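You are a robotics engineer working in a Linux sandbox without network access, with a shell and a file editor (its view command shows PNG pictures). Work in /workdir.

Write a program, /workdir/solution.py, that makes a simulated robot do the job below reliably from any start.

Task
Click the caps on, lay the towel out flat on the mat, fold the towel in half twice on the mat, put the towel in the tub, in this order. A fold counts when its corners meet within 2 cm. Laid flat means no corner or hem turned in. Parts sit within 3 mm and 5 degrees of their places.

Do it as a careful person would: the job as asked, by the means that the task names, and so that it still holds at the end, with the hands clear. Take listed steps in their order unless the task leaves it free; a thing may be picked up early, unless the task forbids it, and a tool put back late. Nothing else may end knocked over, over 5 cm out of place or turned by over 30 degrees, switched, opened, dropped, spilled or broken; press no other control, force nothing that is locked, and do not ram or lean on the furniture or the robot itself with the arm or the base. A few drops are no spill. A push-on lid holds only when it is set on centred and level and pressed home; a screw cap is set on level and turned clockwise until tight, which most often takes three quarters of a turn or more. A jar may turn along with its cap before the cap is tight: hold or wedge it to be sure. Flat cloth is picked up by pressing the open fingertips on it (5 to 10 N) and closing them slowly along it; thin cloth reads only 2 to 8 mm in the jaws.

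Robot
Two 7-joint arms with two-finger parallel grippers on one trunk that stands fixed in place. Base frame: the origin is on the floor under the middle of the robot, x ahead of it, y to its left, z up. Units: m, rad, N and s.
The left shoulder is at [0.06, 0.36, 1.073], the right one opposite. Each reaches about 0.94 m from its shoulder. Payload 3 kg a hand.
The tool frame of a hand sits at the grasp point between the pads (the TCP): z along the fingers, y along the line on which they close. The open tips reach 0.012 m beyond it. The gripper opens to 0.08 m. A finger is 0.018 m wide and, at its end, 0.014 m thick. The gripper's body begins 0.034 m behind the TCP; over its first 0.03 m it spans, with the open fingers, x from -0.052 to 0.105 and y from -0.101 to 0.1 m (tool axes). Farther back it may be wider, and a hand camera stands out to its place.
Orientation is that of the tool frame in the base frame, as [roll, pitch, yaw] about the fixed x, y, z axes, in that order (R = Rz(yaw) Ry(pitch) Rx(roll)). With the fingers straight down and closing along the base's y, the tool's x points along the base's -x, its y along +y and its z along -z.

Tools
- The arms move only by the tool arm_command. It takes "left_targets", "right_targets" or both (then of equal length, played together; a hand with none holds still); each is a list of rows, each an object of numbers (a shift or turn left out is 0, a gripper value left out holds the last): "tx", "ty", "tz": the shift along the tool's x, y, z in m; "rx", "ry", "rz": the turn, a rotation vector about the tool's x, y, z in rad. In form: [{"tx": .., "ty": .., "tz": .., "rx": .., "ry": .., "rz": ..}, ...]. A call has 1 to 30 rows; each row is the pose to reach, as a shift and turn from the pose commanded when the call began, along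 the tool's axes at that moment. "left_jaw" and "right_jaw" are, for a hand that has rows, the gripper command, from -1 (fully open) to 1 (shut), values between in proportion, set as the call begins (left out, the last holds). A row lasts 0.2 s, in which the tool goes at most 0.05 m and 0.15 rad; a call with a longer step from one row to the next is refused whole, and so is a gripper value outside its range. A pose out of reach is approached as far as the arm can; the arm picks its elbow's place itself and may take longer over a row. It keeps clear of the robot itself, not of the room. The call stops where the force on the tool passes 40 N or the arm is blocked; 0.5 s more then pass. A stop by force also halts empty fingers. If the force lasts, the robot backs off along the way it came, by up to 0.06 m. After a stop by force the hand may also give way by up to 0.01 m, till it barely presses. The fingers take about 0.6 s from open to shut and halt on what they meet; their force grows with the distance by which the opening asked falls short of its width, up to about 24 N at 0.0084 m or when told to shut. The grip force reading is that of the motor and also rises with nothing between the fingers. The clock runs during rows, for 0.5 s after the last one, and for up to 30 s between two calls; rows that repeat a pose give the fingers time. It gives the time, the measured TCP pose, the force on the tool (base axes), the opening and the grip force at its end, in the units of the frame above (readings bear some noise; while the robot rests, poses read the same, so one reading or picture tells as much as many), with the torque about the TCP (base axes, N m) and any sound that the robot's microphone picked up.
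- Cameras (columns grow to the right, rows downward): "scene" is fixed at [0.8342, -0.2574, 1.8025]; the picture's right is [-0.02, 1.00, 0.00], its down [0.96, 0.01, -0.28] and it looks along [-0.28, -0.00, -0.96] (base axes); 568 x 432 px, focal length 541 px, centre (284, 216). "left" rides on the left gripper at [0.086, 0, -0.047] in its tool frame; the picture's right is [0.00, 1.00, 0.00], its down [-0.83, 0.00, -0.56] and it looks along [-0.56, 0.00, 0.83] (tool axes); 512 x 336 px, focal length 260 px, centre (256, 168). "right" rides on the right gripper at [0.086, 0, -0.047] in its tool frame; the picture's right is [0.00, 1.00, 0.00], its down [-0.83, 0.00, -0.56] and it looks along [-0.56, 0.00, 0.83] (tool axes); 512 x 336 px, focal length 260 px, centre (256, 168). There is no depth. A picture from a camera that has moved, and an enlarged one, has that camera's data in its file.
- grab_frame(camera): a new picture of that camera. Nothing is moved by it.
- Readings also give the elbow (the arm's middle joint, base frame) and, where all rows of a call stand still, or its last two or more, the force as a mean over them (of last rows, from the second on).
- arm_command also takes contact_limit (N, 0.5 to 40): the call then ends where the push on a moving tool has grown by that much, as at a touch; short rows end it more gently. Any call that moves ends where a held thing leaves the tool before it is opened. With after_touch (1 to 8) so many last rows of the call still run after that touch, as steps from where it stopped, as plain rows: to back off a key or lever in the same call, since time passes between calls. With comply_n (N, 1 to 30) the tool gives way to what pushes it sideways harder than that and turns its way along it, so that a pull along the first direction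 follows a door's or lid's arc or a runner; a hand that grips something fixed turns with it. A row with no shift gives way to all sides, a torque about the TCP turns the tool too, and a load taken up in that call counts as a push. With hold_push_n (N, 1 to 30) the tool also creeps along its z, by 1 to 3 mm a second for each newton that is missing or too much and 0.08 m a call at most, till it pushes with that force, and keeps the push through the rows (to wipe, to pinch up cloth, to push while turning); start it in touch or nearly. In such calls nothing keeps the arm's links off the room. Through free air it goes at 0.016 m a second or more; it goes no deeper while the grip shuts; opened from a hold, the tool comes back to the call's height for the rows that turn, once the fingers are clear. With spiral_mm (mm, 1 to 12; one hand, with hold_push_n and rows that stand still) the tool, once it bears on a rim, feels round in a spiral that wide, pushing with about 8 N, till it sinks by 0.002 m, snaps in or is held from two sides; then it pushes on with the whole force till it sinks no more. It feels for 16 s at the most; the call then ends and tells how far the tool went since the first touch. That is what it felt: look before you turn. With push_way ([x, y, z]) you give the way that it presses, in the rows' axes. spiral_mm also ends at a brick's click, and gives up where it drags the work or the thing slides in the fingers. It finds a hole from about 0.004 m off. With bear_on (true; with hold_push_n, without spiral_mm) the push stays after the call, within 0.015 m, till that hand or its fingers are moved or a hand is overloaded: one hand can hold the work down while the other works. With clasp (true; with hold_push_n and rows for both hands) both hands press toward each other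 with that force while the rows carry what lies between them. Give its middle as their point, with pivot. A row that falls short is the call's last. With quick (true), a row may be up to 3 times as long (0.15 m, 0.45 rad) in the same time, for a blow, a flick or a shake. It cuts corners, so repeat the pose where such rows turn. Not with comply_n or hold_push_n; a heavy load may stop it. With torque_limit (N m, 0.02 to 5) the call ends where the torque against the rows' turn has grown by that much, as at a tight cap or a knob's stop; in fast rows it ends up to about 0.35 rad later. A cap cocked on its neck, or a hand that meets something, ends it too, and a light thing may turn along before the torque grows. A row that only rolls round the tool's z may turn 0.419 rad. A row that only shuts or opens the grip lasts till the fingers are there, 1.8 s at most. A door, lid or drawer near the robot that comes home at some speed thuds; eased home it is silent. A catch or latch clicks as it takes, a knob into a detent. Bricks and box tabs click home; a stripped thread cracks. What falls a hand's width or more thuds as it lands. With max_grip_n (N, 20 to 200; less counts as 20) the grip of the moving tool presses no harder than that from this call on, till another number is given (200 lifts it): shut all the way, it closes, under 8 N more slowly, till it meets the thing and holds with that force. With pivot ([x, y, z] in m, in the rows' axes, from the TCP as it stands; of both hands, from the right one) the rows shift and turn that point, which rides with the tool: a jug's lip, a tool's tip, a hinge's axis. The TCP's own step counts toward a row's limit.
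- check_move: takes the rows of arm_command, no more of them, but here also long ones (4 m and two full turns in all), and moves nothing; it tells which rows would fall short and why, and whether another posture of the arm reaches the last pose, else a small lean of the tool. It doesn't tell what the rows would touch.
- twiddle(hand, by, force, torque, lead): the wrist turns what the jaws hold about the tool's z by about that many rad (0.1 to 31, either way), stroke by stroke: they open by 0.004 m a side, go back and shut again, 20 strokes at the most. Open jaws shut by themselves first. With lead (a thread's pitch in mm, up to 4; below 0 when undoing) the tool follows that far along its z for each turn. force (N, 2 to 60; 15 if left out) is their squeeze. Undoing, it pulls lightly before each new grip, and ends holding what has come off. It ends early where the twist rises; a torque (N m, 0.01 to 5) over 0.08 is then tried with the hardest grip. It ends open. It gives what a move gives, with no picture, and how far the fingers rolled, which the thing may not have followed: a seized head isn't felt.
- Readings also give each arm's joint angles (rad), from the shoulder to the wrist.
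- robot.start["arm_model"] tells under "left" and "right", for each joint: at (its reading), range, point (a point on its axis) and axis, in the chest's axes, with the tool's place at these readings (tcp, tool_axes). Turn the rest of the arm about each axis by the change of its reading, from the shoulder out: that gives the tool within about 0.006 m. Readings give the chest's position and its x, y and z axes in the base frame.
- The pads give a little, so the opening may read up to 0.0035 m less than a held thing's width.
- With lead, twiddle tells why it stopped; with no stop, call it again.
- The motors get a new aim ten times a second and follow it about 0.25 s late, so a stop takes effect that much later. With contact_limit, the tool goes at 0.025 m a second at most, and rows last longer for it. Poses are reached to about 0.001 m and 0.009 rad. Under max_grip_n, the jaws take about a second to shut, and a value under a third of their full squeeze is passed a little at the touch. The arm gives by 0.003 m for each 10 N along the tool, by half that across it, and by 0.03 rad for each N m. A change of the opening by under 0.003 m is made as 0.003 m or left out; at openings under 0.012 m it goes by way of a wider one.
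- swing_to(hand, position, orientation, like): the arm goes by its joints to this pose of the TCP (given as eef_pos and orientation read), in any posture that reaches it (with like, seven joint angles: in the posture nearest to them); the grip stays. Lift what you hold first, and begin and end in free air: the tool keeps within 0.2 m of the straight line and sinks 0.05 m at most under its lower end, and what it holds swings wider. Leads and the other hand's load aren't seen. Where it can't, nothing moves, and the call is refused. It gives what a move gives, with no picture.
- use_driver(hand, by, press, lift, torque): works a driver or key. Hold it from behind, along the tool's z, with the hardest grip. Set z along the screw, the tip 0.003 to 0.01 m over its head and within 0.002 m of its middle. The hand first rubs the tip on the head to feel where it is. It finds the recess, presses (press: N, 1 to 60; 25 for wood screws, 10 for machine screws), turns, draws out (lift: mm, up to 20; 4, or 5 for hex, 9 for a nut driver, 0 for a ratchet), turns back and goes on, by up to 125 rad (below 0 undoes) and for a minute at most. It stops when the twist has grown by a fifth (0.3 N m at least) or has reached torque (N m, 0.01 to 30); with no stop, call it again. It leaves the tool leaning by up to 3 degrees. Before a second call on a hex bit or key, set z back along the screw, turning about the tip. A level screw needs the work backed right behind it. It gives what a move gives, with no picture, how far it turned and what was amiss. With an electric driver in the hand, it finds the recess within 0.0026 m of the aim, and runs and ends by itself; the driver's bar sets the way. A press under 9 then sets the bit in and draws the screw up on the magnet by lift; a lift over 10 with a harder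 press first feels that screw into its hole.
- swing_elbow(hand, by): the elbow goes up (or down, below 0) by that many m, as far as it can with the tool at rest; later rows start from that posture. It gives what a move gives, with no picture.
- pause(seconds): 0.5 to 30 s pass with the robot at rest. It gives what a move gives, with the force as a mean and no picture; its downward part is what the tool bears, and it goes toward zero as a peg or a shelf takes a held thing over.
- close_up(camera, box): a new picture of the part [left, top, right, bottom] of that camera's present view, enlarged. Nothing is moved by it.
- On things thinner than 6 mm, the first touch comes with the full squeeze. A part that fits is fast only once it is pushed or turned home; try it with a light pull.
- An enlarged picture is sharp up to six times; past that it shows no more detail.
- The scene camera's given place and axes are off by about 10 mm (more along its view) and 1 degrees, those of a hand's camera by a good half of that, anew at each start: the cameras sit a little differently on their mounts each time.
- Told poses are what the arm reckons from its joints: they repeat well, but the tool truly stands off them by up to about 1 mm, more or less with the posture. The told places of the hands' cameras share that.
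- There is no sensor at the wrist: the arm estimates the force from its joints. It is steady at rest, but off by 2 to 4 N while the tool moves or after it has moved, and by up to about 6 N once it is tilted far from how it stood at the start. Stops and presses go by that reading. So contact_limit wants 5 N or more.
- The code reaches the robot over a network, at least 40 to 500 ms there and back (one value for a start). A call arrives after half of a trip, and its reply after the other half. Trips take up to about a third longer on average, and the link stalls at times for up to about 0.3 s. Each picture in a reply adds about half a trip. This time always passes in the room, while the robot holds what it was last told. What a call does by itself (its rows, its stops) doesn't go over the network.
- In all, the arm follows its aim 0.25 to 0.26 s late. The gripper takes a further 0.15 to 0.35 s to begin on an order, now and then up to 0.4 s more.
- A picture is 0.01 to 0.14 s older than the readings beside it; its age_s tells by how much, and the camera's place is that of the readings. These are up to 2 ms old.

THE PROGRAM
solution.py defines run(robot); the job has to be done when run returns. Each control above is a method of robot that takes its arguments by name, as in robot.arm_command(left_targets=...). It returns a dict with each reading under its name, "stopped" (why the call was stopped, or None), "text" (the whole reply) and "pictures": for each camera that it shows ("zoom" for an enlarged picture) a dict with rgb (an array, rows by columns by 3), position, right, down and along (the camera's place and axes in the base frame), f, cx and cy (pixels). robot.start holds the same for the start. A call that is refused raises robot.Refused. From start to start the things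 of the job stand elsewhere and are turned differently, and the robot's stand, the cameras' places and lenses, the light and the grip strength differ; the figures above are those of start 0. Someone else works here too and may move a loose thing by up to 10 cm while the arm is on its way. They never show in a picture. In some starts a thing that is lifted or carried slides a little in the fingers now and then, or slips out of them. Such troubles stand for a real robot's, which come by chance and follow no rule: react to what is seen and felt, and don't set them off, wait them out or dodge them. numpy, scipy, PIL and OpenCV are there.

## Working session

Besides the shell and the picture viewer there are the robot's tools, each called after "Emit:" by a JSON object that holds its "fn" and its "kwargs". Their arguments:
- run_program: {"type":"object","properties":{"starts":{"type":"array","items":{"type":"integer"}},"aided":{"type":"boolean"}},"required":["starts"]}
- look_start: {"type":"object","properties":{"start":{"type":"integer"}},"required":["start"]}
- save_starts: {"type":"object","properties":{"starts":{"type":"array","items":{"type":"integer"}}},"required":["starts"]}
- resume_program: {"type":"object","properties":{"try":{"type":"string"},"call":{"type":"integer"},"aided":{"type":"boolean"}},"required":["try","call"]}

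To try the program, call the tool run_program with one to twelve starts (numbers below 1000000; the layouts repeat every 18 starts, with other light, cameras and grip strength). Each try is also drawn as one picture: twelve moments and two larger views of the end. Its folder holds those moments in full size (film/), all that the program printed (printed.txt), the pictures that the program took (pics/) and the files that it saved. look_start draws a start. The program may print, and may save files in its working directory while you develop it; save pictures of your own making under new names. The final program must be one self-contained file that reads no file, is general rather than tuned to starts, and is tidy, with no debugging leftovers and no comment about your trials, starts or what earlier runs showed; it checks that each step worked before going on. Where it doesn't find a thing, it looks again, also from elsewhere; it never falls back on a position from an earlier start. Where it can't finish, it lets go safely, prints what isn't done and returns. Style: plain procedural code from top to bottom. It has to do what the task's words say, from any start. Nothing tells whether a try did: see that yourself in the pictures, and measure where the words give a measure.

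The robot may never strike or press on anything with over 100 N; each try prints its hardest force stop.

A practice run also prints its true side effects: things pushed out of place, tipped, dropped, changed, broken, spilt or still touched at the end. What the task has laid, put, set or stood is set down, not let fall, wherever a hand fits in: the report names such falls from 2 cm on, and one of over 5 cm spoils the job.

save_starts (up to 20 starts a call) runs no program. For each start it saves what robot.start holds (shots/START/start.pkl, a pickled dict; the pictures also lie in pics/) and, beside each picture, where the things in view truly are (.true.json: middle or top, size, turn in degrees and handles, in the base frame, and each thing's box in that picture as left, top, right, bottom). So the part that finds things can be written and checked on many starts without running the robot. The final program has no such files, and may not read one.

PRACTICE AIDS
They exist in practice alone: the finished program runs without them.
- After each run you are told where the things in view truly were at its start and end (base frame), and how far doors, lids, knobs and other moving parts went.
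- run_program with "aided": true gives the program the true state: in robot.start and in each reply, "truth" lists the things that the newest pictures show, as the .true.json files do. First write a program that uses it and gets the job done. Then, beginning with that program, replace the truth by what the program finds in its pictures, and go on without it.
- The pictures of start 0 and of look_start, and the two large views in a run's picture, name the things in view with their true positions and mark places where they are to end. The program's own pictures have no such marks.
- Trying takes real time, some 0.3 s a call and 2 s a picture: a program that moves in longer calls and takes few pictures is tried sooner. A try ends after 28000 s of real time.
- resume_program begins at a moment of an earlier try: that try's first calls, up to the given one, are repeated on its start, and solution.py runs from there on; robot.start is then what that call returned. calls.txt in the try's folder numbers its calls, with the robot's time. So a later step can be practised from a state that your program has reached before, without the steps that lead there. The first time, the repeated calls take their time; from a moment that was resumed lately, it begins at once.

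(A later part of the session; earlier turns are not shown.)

```bash
cd /workdir && for s in 0 5 8; do echo == $s; grep -vE "ODD row|POSTURE|stroke|true (before|unrolled|mended)" runs/094_start$s/notes.txt | cut -c1-140 | tail -n +3 | head -48; done; echo == 4; grep -vE "POSTURE" runs/094_start4/notes.txt | cut -c1-170 | head -50; ls runs/094_start0/*.jpg runs/094_start5/*.jpg runs/094_start8/*.jpg runs/094_start4/*.jpg | sed 's/runs.094_start//' | tr '\n' ' '
```

```text
== 0
[16 25s] pinch X [5. 3.] 0 lean0.1 l z1.4 F0.5 gap2.7 
[19 36s] did one
[22 39s] tail 0.3672 0.8613 0.4127 1
[22 39s] pair (2,1) ((1.639,-2.003),0,<x=(-0.1,0.14) y=0.08 lean=0 turned=F back=0 length=0.2 slack=0>)
[29 53s] ridge 2.5 r z3.4 F6.0 gap2.4 
[30 56s] hang 0.302
[34 64s] did aslant
[38 70s] tail 0.3268 0.04674 0.497 2
[38 70s] pair (1,10) ((-1.574,-0.1278),0,<x=(0.165,-0.155) y=0.0006731 lean=0 turned=T back=1 length=0.265 slack=0.01>)
[46 86s] pinch X [-1.  3.] 0 lean0.0 r z1.4 F1.6 gap2.7 
[51 96s] hang 0.262
[55 107s] did hem
[64 120s] SEEN 0.873 [248. 285. 284. 279.] [0. 0. 0. 0.] bow 25.7 off 165
[94 172s] SEEN 0.916 [237. 301. 298. 273.] [0. 0. 0. 0.] bow 19.2 off 174
[94 172s] pair (10,20) ((-0.7742,0.8923),0,<x=(0.165,-0.155) y=0.0006731 lean=0 turned=T back=1 length=0.265 slack=0.01>)
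[102 188s] pinch X [ 4. -5.] 0 lean0.0 l z3.4 F-1.3 gap10.5 
[111 200s] pinch X [-8.  4.] 0 lean0.0 r z1.4 F-1.3 gap2.4 
[116 210s] hang 0.268
[120 221s] did hem
[129 234s] SEEN 0.868 [268. 270. 271. 280.] [0. 0. 0. 0.] bow 18.4 off 161
[153 275s] SEEN 0.904 [272. 280. 265. 292.] [0. 0. 0. 0.] bow 19.9 off 166
[183 324s] SEEN 0.951 [269. 291. 284. 291.] [0. 0. 0. 0.] bow 9.0 off 172
[207 364s] SEEN 0.949 [269. 284. 283. 288.] [0. 0. 0. 0.] bow 11.7 off 168
[231 406s] SEEN 0.963 [270. 286. 284. 294.] [0. 0. 0. 0.] bow 10.8 off 168
[255 444s] SEEN 0.935 [261. 291. 272. 294.] [0. 0. 0. 0.] bow 17.2 off 163
[279 483s] SEEN 0.957 [265. 293. 282. 296.] [0. 0. 0. 0.] bow 17.3 off 173
[279 483s] pair (16,10) ((-0.6996,0.8467),0,<x=(0.165,-0.155) y=0.0006731 lean=0 turned=T back=1 length=0.265 slack=0.01>)
[287 498s] pinch X [ 4. -4.] 0 lean0.2 l z4.8 F1.4 gap3.1 
[295 509s] pinch X [-6. 12.] 0 lean0.0 r z3.2 F0.9 gap2.0 
[300 517s] hang 0.252
[304 528s] did hem
[313 540s] SEEN 0.899 [252. 277. 276. 294.] [0. 0. 0. 0.] bow 20.5 off 165
[340 585s] SEEN 0.921 [263. 275. 278. 295.] [0. 0. 0. 0.] bow 18.9 off 161
[369 639s] SEEN 0.938 [206. 299. 305. 290.] [0. 0. 0. 0.] bow 66.6 off 194
[369 639s] pair (10,10) ((-0.7459,0.9014),0,<x=(0.165,-0.155) y=0.0006731 lean=0 turned=T back=1 length=0.265 slack=0.01>)
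[370 639s] UNFINISHED cap
== 5
[16 28s] pinch X [2. 4.] 0 lean0.0 l z0.6 F-1.2 gap2.5 
[19 38s] did one
[22 41s] tail 0.3904 0.729 0.4309 1
[22 41s] pair (0,1) None
[22 41s] pair (9,1) ((1.405,-1.899),0,<x=(-0.12,0.11) y=0.07 lean=0 turned=F back=0 length=0.235 slack=0>)
[30 61s] pinch X [1. 1.] 0 lean0.0 r z1.4 F1.3 gap2.2 
[33 66s] hang 0.408
[37 74s] did tips
[41 80s] tail 0.3943 3.879e-06 0.5064 2
[47 92s] did bared
[49 93s] ODD ght hand): the held thing left the tool; the commanded pose is n 
[51 96s] tail 0.336 0.1057 0.401 0
[53 99s] did None
[61 110s] SEEN 0.408 [225. 327. 197. 120.] [32.  0.  0.  0.] bow 37.1 off 277
[69 128s] pinch X [-3.  6.] 0 lean0.4 l z5.8 F-0.7 gap11.8 
[73 141s] did one
[76 146s] tail 0.2897 1.16e-05 0.3636 1
[78 149s] did None
[87 166s] SEEN 0.371 [296. 295.  66. 146.] [ 0.  0.  0. 30.] bow 37.2 off 407
[94 181s] pinch R [ -7. -11.] 0 lean0.1 l z3.9 F7.5 gap2.5 
[97 192s] did one
[100 197s] tail 0.2784 0.7583 0.3428 0
[102 200s] did None
[113 216s] SEEN 0.428 [307. 263. 140. 129.] [ 0. 28.  0.  0.] bow 20.0 off 419
[120 233s] pinch X [-2. -1.] 0 lean0.0 l z2.3 F-1.0 gap2.5 
[124 246s] did one
[127 250s] tail 0.4029 0.7831 0.4562 1
[127 250s] pair (2,1) ((1.993,-1.906),0,<x=(-0.1,0.14) y=0.08 lean=0 turned=F back=0 length=0.2 slack=0>)
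[134 264s] ridge 2.5 r z3.2 F9.8 gap2.8 
[135 266s] hang 0.329
[139 274s] did aslant
[143 280s] tail 0.362 0.6973 0.3923 1
[143 280s] pair (1,10) ((-1.566,0.05582),0,<x=(0.165,-0.155) y=0 lean=0 turned=T back=1 length=0.265 slack=0.01>)
[151 296s] pinch X [1. 1.] 0 lean0.0 r z0.9 F0.1 gap2.0 
[154 302s] hang 0.278
[158 313s] did hem
[167 326s] SEEN 0.941 [267. 296. 276. 291.] [ 0. 13.  0.  0.] bow 9.2 off 164
[194 374s] SEEN 0.963 [273. 295. 282. 288.] [ 0. 12.  0.  0.] bow 7.0 off 164
[218 419s] SEEN 1.017 [292. 291. 293. 294.] [ 0. 14.  0.  0.] bow 8.9 off 196
[218 419s] unroll 0.01355
[251 469s] SEEN 1.010 [295. 285. 291. 295.] [0. 0. 0. 0.] bow 4.6 off 197
[278 508s] SEEN 1.010 [290. 291. 289. 297.] [0. 0. 0. 0.] bow 6.0 off 197
[307 554s] SEEN 1.021 [289. 294. 292. 297.] [0. 0. 0. 0.] bow 4.0 off 198
[334 591s] SEEN 1.025 [290. 294. 293. 296.] [0. 0. 0. 0.] bow 3.7 off 196
[360 639s] UNFINISHED cap
== 8
[16 34s] pinch X [-1.  3.] 0 lean0.0 l z0.3 F1.4 gap2.2 
[19 44s] did one
[22 48s] tail 0.3949 0.8268 0.5883 0
[22 48s] pair (2,1) ((1.991,-1.901),0,<x=(-0.1,0.14) y=0.08 lean=0 turned=F back=0 length=0.2 slack=0>)
[29 64s] ridge 2.5 r z2.4 F12.0 gap2.5 
[30 67s] hang 0.328
[34 76s] did aslant
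[38 83s] tail 0.3542 4.329e-14 0.5423 1
[38 83s] pair (1,10) ((-1.573,-0.1255),0,<x=(0.165,-0.155) y=0 lean=0 turned=T back=1 length=0.265 slack=0.01>)
[46 100s] pinch X [-1. -3.] 0 lean0.0 r z1.3 F-0.5 gap2.5 
[49 108s] hang 0.273
[53 122s] did hem
[62 139s] SEEN 0.934 [273. 293. 280. 279.] [0. 0. 0. 0.] bow 7.1 off 158
[90 193s] SEEN 0.964 [281. 290. 279. 290.] [0. 0. 0. 0.] bow 8.8 off 166
[117 244s] SEEN 0.993 [286. 288. 289. 294.] [0. 0. 0. 0.] bow 3.9 off 167
[117 244s] true FLAT (-162,-138,17) (129,-147,3) (124,146,2) (-170,139,3) open 1.0
[117 244s] fold plan (1,2) (([-1.578  0.001  0.1  ],[ 1.555 -0.002 -0.1  ]),0,[0.031 0.   ])
[123 257s] chord l (292,1)
[123 257s] offset l 0.3 len 294.1
[124 257s] chord r (298.5,-2.25)
[124 257s] offset r -3.9 len 291.1
[129 265s] ridge 2.5 l z3.4 F1.3 gap6.5 
[129 265s] ridge 2.5 r z3.4 F1.2 gap18.9 
[130 270s] CARRY FAILED None
[134 277s] FAILED
== 4
[2 3s] tub [-0.1   0.32] 0.001531 ([-0.101  0.325])
[9 13s] SEEN 0.263 [137. 133. 182. 166.] [19.  0.  0. 20.] bow 17.6 off 385
[16 34s] pinch X [-0.  2.] 0 lean0.0 l z0.2 F1.0 gap2.3 
[19 44s] did one
[22 48s] tail 0.3967 0.8789 0.6052 1
[22 48s] pair (2,1) ((1.969,-1.899),0,<x=(-0.1,0.14) y=0.08 lean=0 turned=F back=0 length=0.2 slack=0>)
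[28 58s] ODD row 3 (right hand): the force on the tool passed its limit at 40 
[30 61s] ODD row 1 (right hand): the force on the tool passed its limit at 40 
[31 64s] ridge 2.5 r z3.4 F3.7 gap0.0 
[35 74s] ridge 3.5 r z3.3 F2.5 gap2.5 
[36 76s] hang 0.329
[40 84s] did aslant
[44 91s] tail 0.3608 0.1236 0.5438 1
[44 91s] pair (1,10) ((-1.568,-0.1334),0,<x=(0.165,-0.155) y=0 lean=0 turned=T back=1 length=0.265 slack=0.01>)
[52 108s] pinch X [ 3. -5.] 0 lean0.0 r z2.4 F-0.5 gap0.0 
[58 120s] pinch X [0. 0.] 4 lean0.0 r z1.8 F-0.2 gap0.0 
[64 127s] ODD row 1 (right hand): the force on the tool passed its limit at 40 
[64 129s] pinch X [0. 0.] 8 lean0.0 r z1.5 F9.5 gap47.9 STOP
[67 136s] CARRY FAILED None
[71 144s] did hem
[80 158s] SEEN 0.313 [149.  98. 236. 242.] [ 0. 11. 18.  0.] bow 19.0 off 229
[88 177s] pinch X [-5.  1.] 0 lean0.0 r z1.9 F0.6 gap2.3 
[93 191s] did one
[100 204s] SEEN 0.451 [171. 183. 365. 228.] [37.  0. 64. 28.] bow 46.4 off 288
[101 207s] REFUSED 0
[109 229s] pinch X [ 1. -1.] 0 lean0.0 l z1.4 F-1.0 gap3.4 
[112 241s] did one
[115 244s] tail 0.3536 0.03427 0.4597 0
[115 244s] pair (20,1) ((1.46,-1.897),0,<x=(-0.12,0.11) y=0.07 lean=0 turned=F back=0 length=0.235 slack=0>)
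[123 267s] pinch X [ 0. -2.] 0 lean0.0 r z1.7 F1.4 gap2.3 
[126 275s] hang 0.399
[130 284s] did tips
[134 290s] tail 0.2886 3.893e-08 0.387 0
[136 295s] did None
[144 306s] SEEN 0.391 [303. 280. 201. 138.] [112.   0.  44.   0.] bow 73.0 off 292
[152 326s] pinch X [2. 8.] 0 lean0.6 r z6.5 F3.0 gap3.8 
[157 340s] did one
[164 352s] SEEN 0.251 [114. 111. 275. 191.] [ 0. 25.  0. 17.] bow 16.1 off 310
[173 377s] pinch X [-1. -0.] 0 lean0.6 r z9.5 F2.1 gap2.0 
[179 397s] did one
[186 410s] SEEN 0.383 [187. 128. 212. 351.] [19. 51. 27. 20.] bow 43.0 off 295
[195 434s] pinch R [-3. -2.] 0 lean0.4 l z6.0 F7.6 gap2.7 
[200 447s] did one
[208 461s] SEEN 0.529 [225. 173. 365. 349.] [162.  47.   0.  23.] bow 103.3 off 290
[216 482s] pinch R [-2.  3.] 0 lean0.1 l z2.7 F5.9 gap2.5 
[222 499s] did one
[230 514s] SEEN 0.597 [325. 254. 125. 275.] [ 4.  0. 49. 37.] bow 29.3 off 217
[230 514s] pair (14,19) None
[230 514s] pair (5,19) None
[238 546s] pinch X [3. 1.] 0 lean0.2 l z2.9 F0.7 gap2.2 
0/s01_one.jpg 0/s02_two.jpg 0/s03_two.jpg 0/s04_flat.jpg 0/s05_two.jpg 0/s06_flat.jpg 0/s07_flat.jpg 0/s08_flat.jpg 0/s09_flat.jpg 0/s10_flat.jpg 0/s11_flat.jpg 0/s12_flat.jpg 0/s13_two.jpg 0/s14_flat.jpg 0/s15_flat.jpg 0/s16_two.jpg 4/s01_one.jpg 4/s02_two.jpg 4/s03_two.jpg 4/s04_one.jpg 4/s05_one.jpg 4/s06_two.jpg 4/s07_apex.jpg 4/s08_letgo.jpg 4/s09_one.jpg 4/s10_one.jpg 4/s11_one.jpg 4/s12_one.jpg 4/s13_one.jpg 4/s14_two.jpg 4/s15_two.jpg 5/s01_one.jpg 5/s02_two.jpg 5/s03_apex.jpg 5/s04_letgo.jpg 5/s05_one.jpg 5/s06_letgo.jpg 5/s07_one.jpg 5/s08_letgo.jpg 5/s09_one.jpg 5/s10_two.jpg 5/s11_two.jpg 5/s12_flat.jpg 5/s13_flat.jpg 5/s14_unroll.jpg 5/s15_drawout.jpg 5/s16_flat.jpg 5/s17_flat.jpg 5/s18_flat.jpg 5/s19_flat.jpg 8/s01_one.jpg 8/s02_two.jpg 8/s03_two.jpg 8/s04_flat.jpg 8/s05_flat.jpg 8/s06_flat.jpg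 
```

```bash
cd /workdir && wc -l src/*.py && cat src/d_fold.py
```

```text
  521 src/a_base.py
  267 src/b_caps.py
  811 src/c_cloth.py
  363 src/d_fold.py
 1962 total


# ---------------------------------------------------------------- folding

LEAN = 0.34                     # hands that work close together lean toward each other by this much
DRAG = 0.175                    # how far the hands go to draw the doubled towel out on the mat


def see_folded():
    """The outline of the folded towel, seen from straight above."""
    park("left")
    poses = np.array([looking("right", W.towel - [0.03, 0.0], yaw, 0.32, 0.05) for yaw in (np.pi, 0.0)])
    travel("right", poses[np.argmax(room("right", poses, 0.08) > 0.02)], 0.08)
    outline, whole = towel_in([towel_view("right")])
    return outline if whole else see_towel()


def size_of(outline):
    """The short and the long side of the smallest oblong round an outline, and the part of it that is filled."""
    short, long = sorted(cv2.minAreaRect(np.float32(outline))[1])
    return short, long, cover_of(outline) * TOWEL_SIDE ** 2 / (short * long)


def draw_back(height):
    """Lift both hands straight up, and then further up and apart, and open them."""
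    here = {side: pose_of(side) for side in SIDES}
    away = {side: pose_at(0.04 * unit(here[side][:2] - here[OTHER[side]][:2]), height + 0.04) for side in SIDES}
    move({side: [raised(pose, height), within_reach(side, pose + away[side])] for side, pose in here.items()},
         step=0.02)
    set_jaws(SIDES, 0.05, 1)


def lay_doubled(ways, hung=4, gap=0.03):
    """Hang the towel by its crease (the first poses), lay it down and open the fingers; tells whether that worked."""
    if not carry({side: way[1:hung] for side, way in ways.items()}, step=0.025, rest=2):
        return False
    meet('hung')
    if not carry({side: way[hung:] for side, way in ways.items()}, step=0.02):
        return False
    meet('laid')
    set_jaws(SIDES, gap, max_grip_n=200)
    return True


def first_fold_ways(grips, last):
    """From grips on both side hems up till the halves hang together (the fourth pose), and down away from the robot."""
    left, right = (grips[side].pose[:2] for side in SIDES)
    middle, half, angle = (left + right) / 2, np.linalg.norm(left - right) / 2, wrap(heading(left - right) - np.pi / 2)
    first = last - [DRAG, 0.0]
    steps = [(middle, TOUCH + 0.06, 0), (middle, TOUCH + 0.13, 0), (first, TOUCH + 0.165, 1)]
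    steps += [(xy, z, 1) for xy, z, _ in laying(first, last, 0.145)]
    return {side: [grip.pose] + [holding_pose(side, xy - INWARD[side] * half * toward(np.pi / 2 + angle * (1 - part)),
                                              z + grip.pose[2] - TOUCH, grip.pose[3] - part * angle,
                                              (1 - part) * grip.pose[4:])
                                 for xy, z, part in steps]
            for side, grip in grips.items()}


def strip_x():
    """Where both hands have room to work on the middle of the doubled towel."""
    return max(W.mat[0] - 0.08, 0.46)


def strip_places():
    """Places where the first fold can end with the towel clear of the manifold and within the left hand's reach."""
    middle, yaw, boxes = W.things["manifold"]
    turn = Rotation.from_rotvec([0, 0, yaw]).as_matrix()
    for spare, x, y in itertools.product((0.004, -0.02), strip_x() + np.array([0.06, 0.08, 0.1]),
                                         np.clip(W.mat[1] + [0.0, 0.016, 0.028], -0.33, W.mat[1] + 0.028)):
        edge = np.linspace([x - DRAG, y - 0.146, TABLE], [x + 0.02, y - 0.146, TABLE], 20) - [*middle, 0]
        if box_gap(edge @ turn, np.zeros(20), boxes) > spare:
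            yield np.array([x, y])


def centre_on_hem(side, grip):
    """Shift a grip along its closing line, half way to the towel's middle as the hand's camera above it sees that."""
    view, along, reach = look(side), left_of(toward(grip.pose[3])), np.arange(-0.17, 0.17, 0.0005)
    pixels = project(view, np.c_[grip.pose[:2] + np.outer(reach, along), np.full(len(reach), MAT_TOP + 0.001)])
    cloth = reach[cv2.remap(np.float32(red(view)), np.float32(pixels[None]), None, cv2.INTER_LINEAR)[0] > 0.5]
    say('chord', side[0], len(cloth) and ((cloth[-1] - cloth[0]) * 1000, (cloth[-1] + cloth[0]) * 500 * np.sign(along[0])))
    if len(cloth) and 0.28 < cloth[-1] - cloth[0] < 0.305:
        grip.pose[:2] += (cloth[0] + cloth[-1]) / 4 * along
    true_offset(side, grip)


def first_fold(ends):
    """Lift the towel by the middle of its side hems and lay it down doubled; tells whether the hands did so."""
    for inset in (0.02, 0.035, 0.05):
        options = {side: hem_grips(side, (near + far) / 2 + inset * INWARD[side] * left_of(along), along)
                   for side, (near, far) in ends.items() for along in [unit(far - near)]}
        plan = plan_hands(options, strip_places(), first_fold_ways)
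        say('fold plan', [len(o) for o in options.values()], plan and ([g.pose[3:] for g in plan[0].values()], plan[1]['right'], plan[2] - W.mat))
        if plan:
            break
    else:
        return False
    grips, tucks, last = plan
    go_above(grips, tucks, 0.12)
    for side, grip in grips.items():
        centre_on_hem(side, grip)
    if not pinch_ridges(grips):
        let_go(*SIDES)
        return False
    W.towel = last - [0.06, 0.0]
    if not lay_doubled(first_fold_ways(grips, last)):
        return False
    move({side: pose_of(side) + pose_at((0.035, 0.0), 0.0) for side in SIDES}, step=0.015)      # tips the crease over
    draw_back(0.04)
    return True


def abreast(steps):
    """Ways of the hands, leaning toward each other, for steps of middle, height, span and the left one's bearing."""
    ways = {side: [] for side in SIDES}
    for side, (middle, z, span, angle) in itertools.product(SIDES, steps):
        inward = INWARD[side] * toward(angle)
        xy = middle - inward * span / 2
        yaw = in_yaw_range(side, xy, heading(inward))
        ways[side].append(within_reach(side, pose_at(xy, z + 0.002, yaw, LEAN * inward)))
    return {side: np.array(way) for side, way in ways.items()}


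def roomiest(choices):
    """The first of several pairs of ways on which the arms have room, or else the roomiest, with the elbows' tucks."""
    tried = []
    for ways in choices:
        for tucks in ((-0.06, -0.06), (-0.1, 0.0), (0.0, 0.0), (0.0, -0.1)):
            tucks = dict(zip(SIDES, tucks))
            starts = {side: posture(side, ways[side][0], tucks[side])[0][0] for side in SIDES}
            tried.append((way_room(ways, starts), ways, tucks))
            if tried[-1][0] > 0.002:
                say('room', len(tried), tried[-1][0])
                return ways, tucks
    say('NO ROOM', max(t[0] for t in tried))
    return max(tried, key=lambda choice: choice[0])[1:]


def second_fold_ways(near, far):
    """Ways from grips on the middle of the strip's hems and crease up (to the fourth pose), and down to the left."""
    span, angle = np.linalg.norm(near - far), heading(far - near) + np.pi
    middle = (near + far) / 2
    lines = strip_x() + np.array([0.0, -0.03, 0.03])
    for x, back, end in itertools.product(lines, (0.125, 0.1, 0.075), (0.1, 0.078, 0.056)):
        first, last = np.array([x, middle[1] - back]), np.array([x, W.mat[1] + end])
        steps = [(middle, TOUCH + z, span, angle) for z in (0.0, 0.06, 0.13)] + [(first, TOUCH + 0.155, span, np.pi)]
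        yield abreast(steps + [(xy, z, span, np.pi) for xy, z, _ in laying(first, last, 0.133)])


def hems_in(view, xy, ahead):
    """Where the lower hem lies, along a line through a point, and how far it sticks out from under the upper one."""
    along, found = np.arange(-0.025, 0.04, 0.00025), []
    for aside in np.linspace(-0.028, 0.028, 9):
        line = xy + aside * left_of(ahead) + np.outer(along, ahead)
        pixels = project(view, np.c_[line, np.full(len(along), MAT_TOP + 0.002)])
        is_red, light = (cv2.remap(np.float32(image), np.float32(pixels[None]), None, cv2.INTER_LINEAR)[0]
                         for image in (red(view), channels(view)[1]))
        first = np.argmax(np.convolve(is_red, np.ones(8) / 8)[7:] > 0.9)
        dark = light[first:] < 0.7 * np.median(light[first:])
        bands = np.flatnonzero(dark[1:] & ~dark[:-1])
        found.append((along[first], 0.00025 * min([band for band in bands if band > 12], default=0)))
    lower, bare = np.transpose(found)
    return xy + np.median(lower) * ahead, np.percentile(bare, 25)


def bare_lower_hem(hem, ahead, overhang):
    """Push the middle of the upper hem back till the fingertips can bear on the lower one; returns where to pinch."""
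    pose = within_reach("left", pose_at(hem, TOUCH + 0.002, heading(ahead), LEAN * ahead))
    park("right")
    travel("left", pose, RIDGE, 0.85, -0.06, 0.035)
    for attempt in range(4):
        view = close_look("left", [[*(hem + (x, y)), MAT_TOP] for x in (-0.04, 0.04) for y in (-0.04, 0.04)], 2)
        lower, bare = hems_in(view, hem, ahead)
        hem_dump(view); say('hems', (lower - hem) @ ahead, bare, overhang); meet('hems')
        if bare > 0.0088 or attempt == 3:
            return lower + max(0.007, bare - 0.0035) * ahead
        push = pose_at((max(0.014 - bare, 0.007) + (0.0 if bare or attempt else overhang)) * ahead, 0.0)
        presses = pose + [pose_at(lower - hem + (bare + inset) * ahead, 0.0) for inset in (0.035, 0.027, 0.02, 0.014)]
        press = presses[np.argmax(np.r_[posture("left", presses[:-1] + push)[1] < 0.001, True])]
        move({"left": raised(press, 0.02)})
        bear_down({"left": press}, 0.0005)
        move({"left": pose_of("left") + push}, step=0.004)
        move({"left": [raised(pose_of("left"), 0.02), raised(pose, 0.035)]}, step=0.03)


def second_fold():
    """Pinch both layers of the strip across its middle and lay it down doubled again; tells whether that was done."""
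    outline = see_folded()
    short, long, filled = size_of(outline)
    snap('strip', W.view, outline); say('STRIP', short, long, filled); meet('FOLD1'); dump('strip', outline)
    if not (0.135 < short < 0.159 and 0.275 < long < 0.315 and filled > 0.92):
        return False
    ends = named(frame_of(outline))
    middle, ahead = np.mean([*ends.values()], (0, 1)), -left_of(unit(ends["left"].mean(0) - ends["right"].mean(0)))
    middle = middle - 0.001 * left_of(ahead)
    across = (outline - middle)[abs((outline - middle) @ left_of(ahead)) < 0.04] @ ahead
    hem, crease = np.median(across[across < 0]), np.median(across[across > 0])
    near = bare_lower_hem(middle + hem * ahead, ahead, np.clip(2 * (crease - hem - 0.148), 0.0, 0.012))
    ways, tucks = roomiest(second_fold_ways(near, middle + (crease - 0.008) * ahead))
    grips = {side: SimpleNamespace(pose=way[0], gap=RIDGE) for side, way in ways.items()}
    go_above(grips, tucks)
    true_offset2(grips)
    if not pinch_ridges(grips, 0.002, "left"):
        let_go(*SIDES)
        return False
    W.towel = (ways["left"][-1, :2] + ways["right"][-1, :2]) / 2 - [0.0, 0.06]
    if not lay_doubled(ways):
        return False
    say('release', *[pose_of(side)[:2] - W.mat for side in SIDES])
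    draw_back(0.04)
    return True


def pat_corners(outline, floor=0.0):
    """Brush the uppermost of the folded towel's corners outward, in case it curls up, and press it flat."""
    frame = frame_of(outline)
    corner = named(frame)["right"][0]
    inward = unit(frame.mean(0) - corner)
    for side in ("left", "right") if floor else ("right", "left"):
        park(OTHER[side])
        for press in presses_at(side, corner + 0.034 * inward, -0.02 * inward, floor + 0.008)[:1]:
            end = press.pose + press.shift
            travel(side, press.pose, 0.0, 0.85, 0.0, 0.05)
            move({side: [press.pose, end]}, step=0.01)
            bear_down({side: raised(end, -0.006)}, 0.0)
            show('pat', side)
            move({side: raised(end, 0.05)}, step=0.025)
            return


# ---------------------------------------------------------------- into the tub

FLAP = (0.0225, 0.0225)
IN_TUB = TABLE + 0.008          # height of the folded towel in the tub
# How the hands bring the hanging towel over the tub's rim: how far beyond the tub's middle, and how high.
TUB_WAY = ((-0.135, 0.19), (-0.135, 0.16), (-0.125, 0.15), (-0.07, 0.135), (-0.03, 0.11), (0.0, 0.07), (0.025, 0.035),
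           (0.06, 0.012))


def tub_ways(near, far):
    """Ways from grips on the last crease up till the towel hangs before the tub (the sixth pose), and into it."""
    tub, yaw, _ = W.things["tub"]
    span, angle, onward = np.linalg.norm(near - far), heading(far - near) + np.pi, toward(yaw + np.pi / 2)
    steps = [((near + far) / 2, TOUCH + z, span, angle) for z in (0.0, 0.08, 0.19)]
    return abreast(steps + [(tub + y * onward, TOUCH + z, span, np.pi + yaw) for y, z in TUB_WAY])


def gather_crease(poses, tucks, outward):
    """Set one finger of each hand on the folded towel and draw its crease up against it with the other.

    The hands follow their closing jaws, so that the finger on the towel does not drag the uppermost layer.
    """
    steps = {gap: {side: pose + pose_at(0.62 * max(gap - 0.006, 0.0) * outward, 0.001, 0.0, -0.1 * outward)
                   for side, pose in poses.items()} for gap in (0.034, 0.027, 0.02, 0.013, 0.0)}
    first = steps.pop(0.034)
    go_above({side: SimpleNamespace(pose=pose, gap=0.034) for side, pose in first.items()}, tucks)
    bear_down(first, 0.0)
    for gap, step in steps.items():
        for _ in range(2):
            if not move(step, step=0.003, gaps=dict.fromkeys(SIDES, gap), rest=1, max_grip_n=200 if gap else 20):
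                break
    set_jaws(SIDES, 0.0, max_grip_n=20)
    show('scooped', 'left'); show('scooped', 'right'); meet('scooped')
    return 0.0028 < opening("left") < 0.009 and 0.0028 < opening("right") < 0.015


def put_in_tub(outline):
    """Take the folded towel by both ends of its last crease and lay it into the tub; tells whether the hands did so."""
    for inset in (0.008, 0.005, 0.007, 0.004):
        near, far = named(frame_of(outline))["left"]
        ahead = unit(far - near)
        outward = left_of(ahead)
        near, far = near - FLAP[0] * outward, far - FLAP[1] * outward
        see_tub()
        ways, tucks = roomiest(tub_ways(near + inset * ahead, far - other * ahead) for other in (0.011, 0.007))
        if gather_crease({side: way[0] for side, way in ways.items()}, tucks, outward):
            if not lay_doubled(ways, 6, 0.02):
                return False
            W.towel = W.things["tub"][0]
            draw_back(0.07)
            return True
        set_jaws(SIDES, 0.03)
        draw_back(0.04)
        outline = see_folded()
        snap('regrip', W.view, outline); meet('REGRIP')
    return False


def lies_in_tub():
    """Look into the tub from straight above; tells whether the towel lies in there, still folded."""
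    park("right")
    see_tub()
    tub, yaw, _ = W.things["tub"]
    poses = np.array([looking("left", tub, turn, 0.34, 0.0) for turn in (-np.pi, -np.pi / 2, 0.0)])
    travel("left", poses[np.argmax(room("left", poses, 0.08) > 0.02)], 0.08)
    view = look("left")
    outline, _ = towel_in([bench_map(view, red(view), IN_TUB)])
    if outline is None:
        return False
    short, long, filled = size_of(outline)
    inside = abs((outline - tub) @ np.array([toward(yaw), toward(yaw + np.pi / 2)]).T).max() < 0.105
    snap('tub', view, outline); say('TUB', short, long, filled, inside); meet('TUB'); dump('TUB', outline)
    return inside and short > 0.125 and long < 0.175 and filled > 0.86


# ---------------------------------------------------------------- the job

PATIENCE = 1500                 # seconds for the towel
ONE_ROUND = 300                 # and for one more round of spreading and folding it


def fold_and_stow(ends):
    """Fold the flat towel twice and put it in the tub; tells whether all of that turned out well."""
    W.done = 2
    if not (first_fold(ends) and second_fold()):
        return False
    outline = see_folded()
    short, long, filled = size_of(outline)
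    snap('packet', W.view, outline); say('PACKET', short, long, filled); meet('FOLD2'); dump('FOLD2', outline); keep()
    spare = 0.01 * (W.now["t"] > W.deadline - ONE_ROUND)
    if not (short > 0.135 - spare and long < 0.1585 + spare and filled > 0.92 - 4 * spare):
        return False
    W.done = 3
    return put_in_tub(outline) and lies_in_tub()


def do_the_towel():
    """Spread the towel, fold it and put it away; where that turns out badly, shake it out and begin again."""
    see_tub()
    W.towel = W.head = W.mat + [0.12, 0.33]
    last = None
    while not fold_and_stow(spread_towel(last)):
        say('FAILED')
        if W.now["t"] > W.deadline - ONE_ROUND / 2:
            raise Unfinished("the towel did not come to lie neatly")
        W.done, last = 1, "one"
        shake_out()


def clear_hands():
    """Put down what the hands still hold and take them out of the way."""
    full = [side for side in SIDES if 0.0011 < opening(side) < 0.023]
    if W.mat is not None:
        if full:
            put_down(full)
        park("right", "left")


def run(robot):
    steps = ("click the caps on", "lay the towel out flat", "fold it twice", "put it in the tub")
    begin(robot)
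    try:
        find_mat()
        cap_the_ports()
        W.done, W.deadline = 1, W.now["t"] + PATIENCE
        do_the_towel()
        W.done = len(steps)
    except Exception as trouble:        # whatever has gone wrong, the hands still have to let go
        print(f"Stopped: {trouble}.")
    try:
        clear_hands()
    except robot.Refused as refusal:
        print(f"The hands could not be taken away: {refusal}.")
    print("The job is done." if W.done == len(steps) else f"Not done: {', '.join(steps[W.done:])}.")
```

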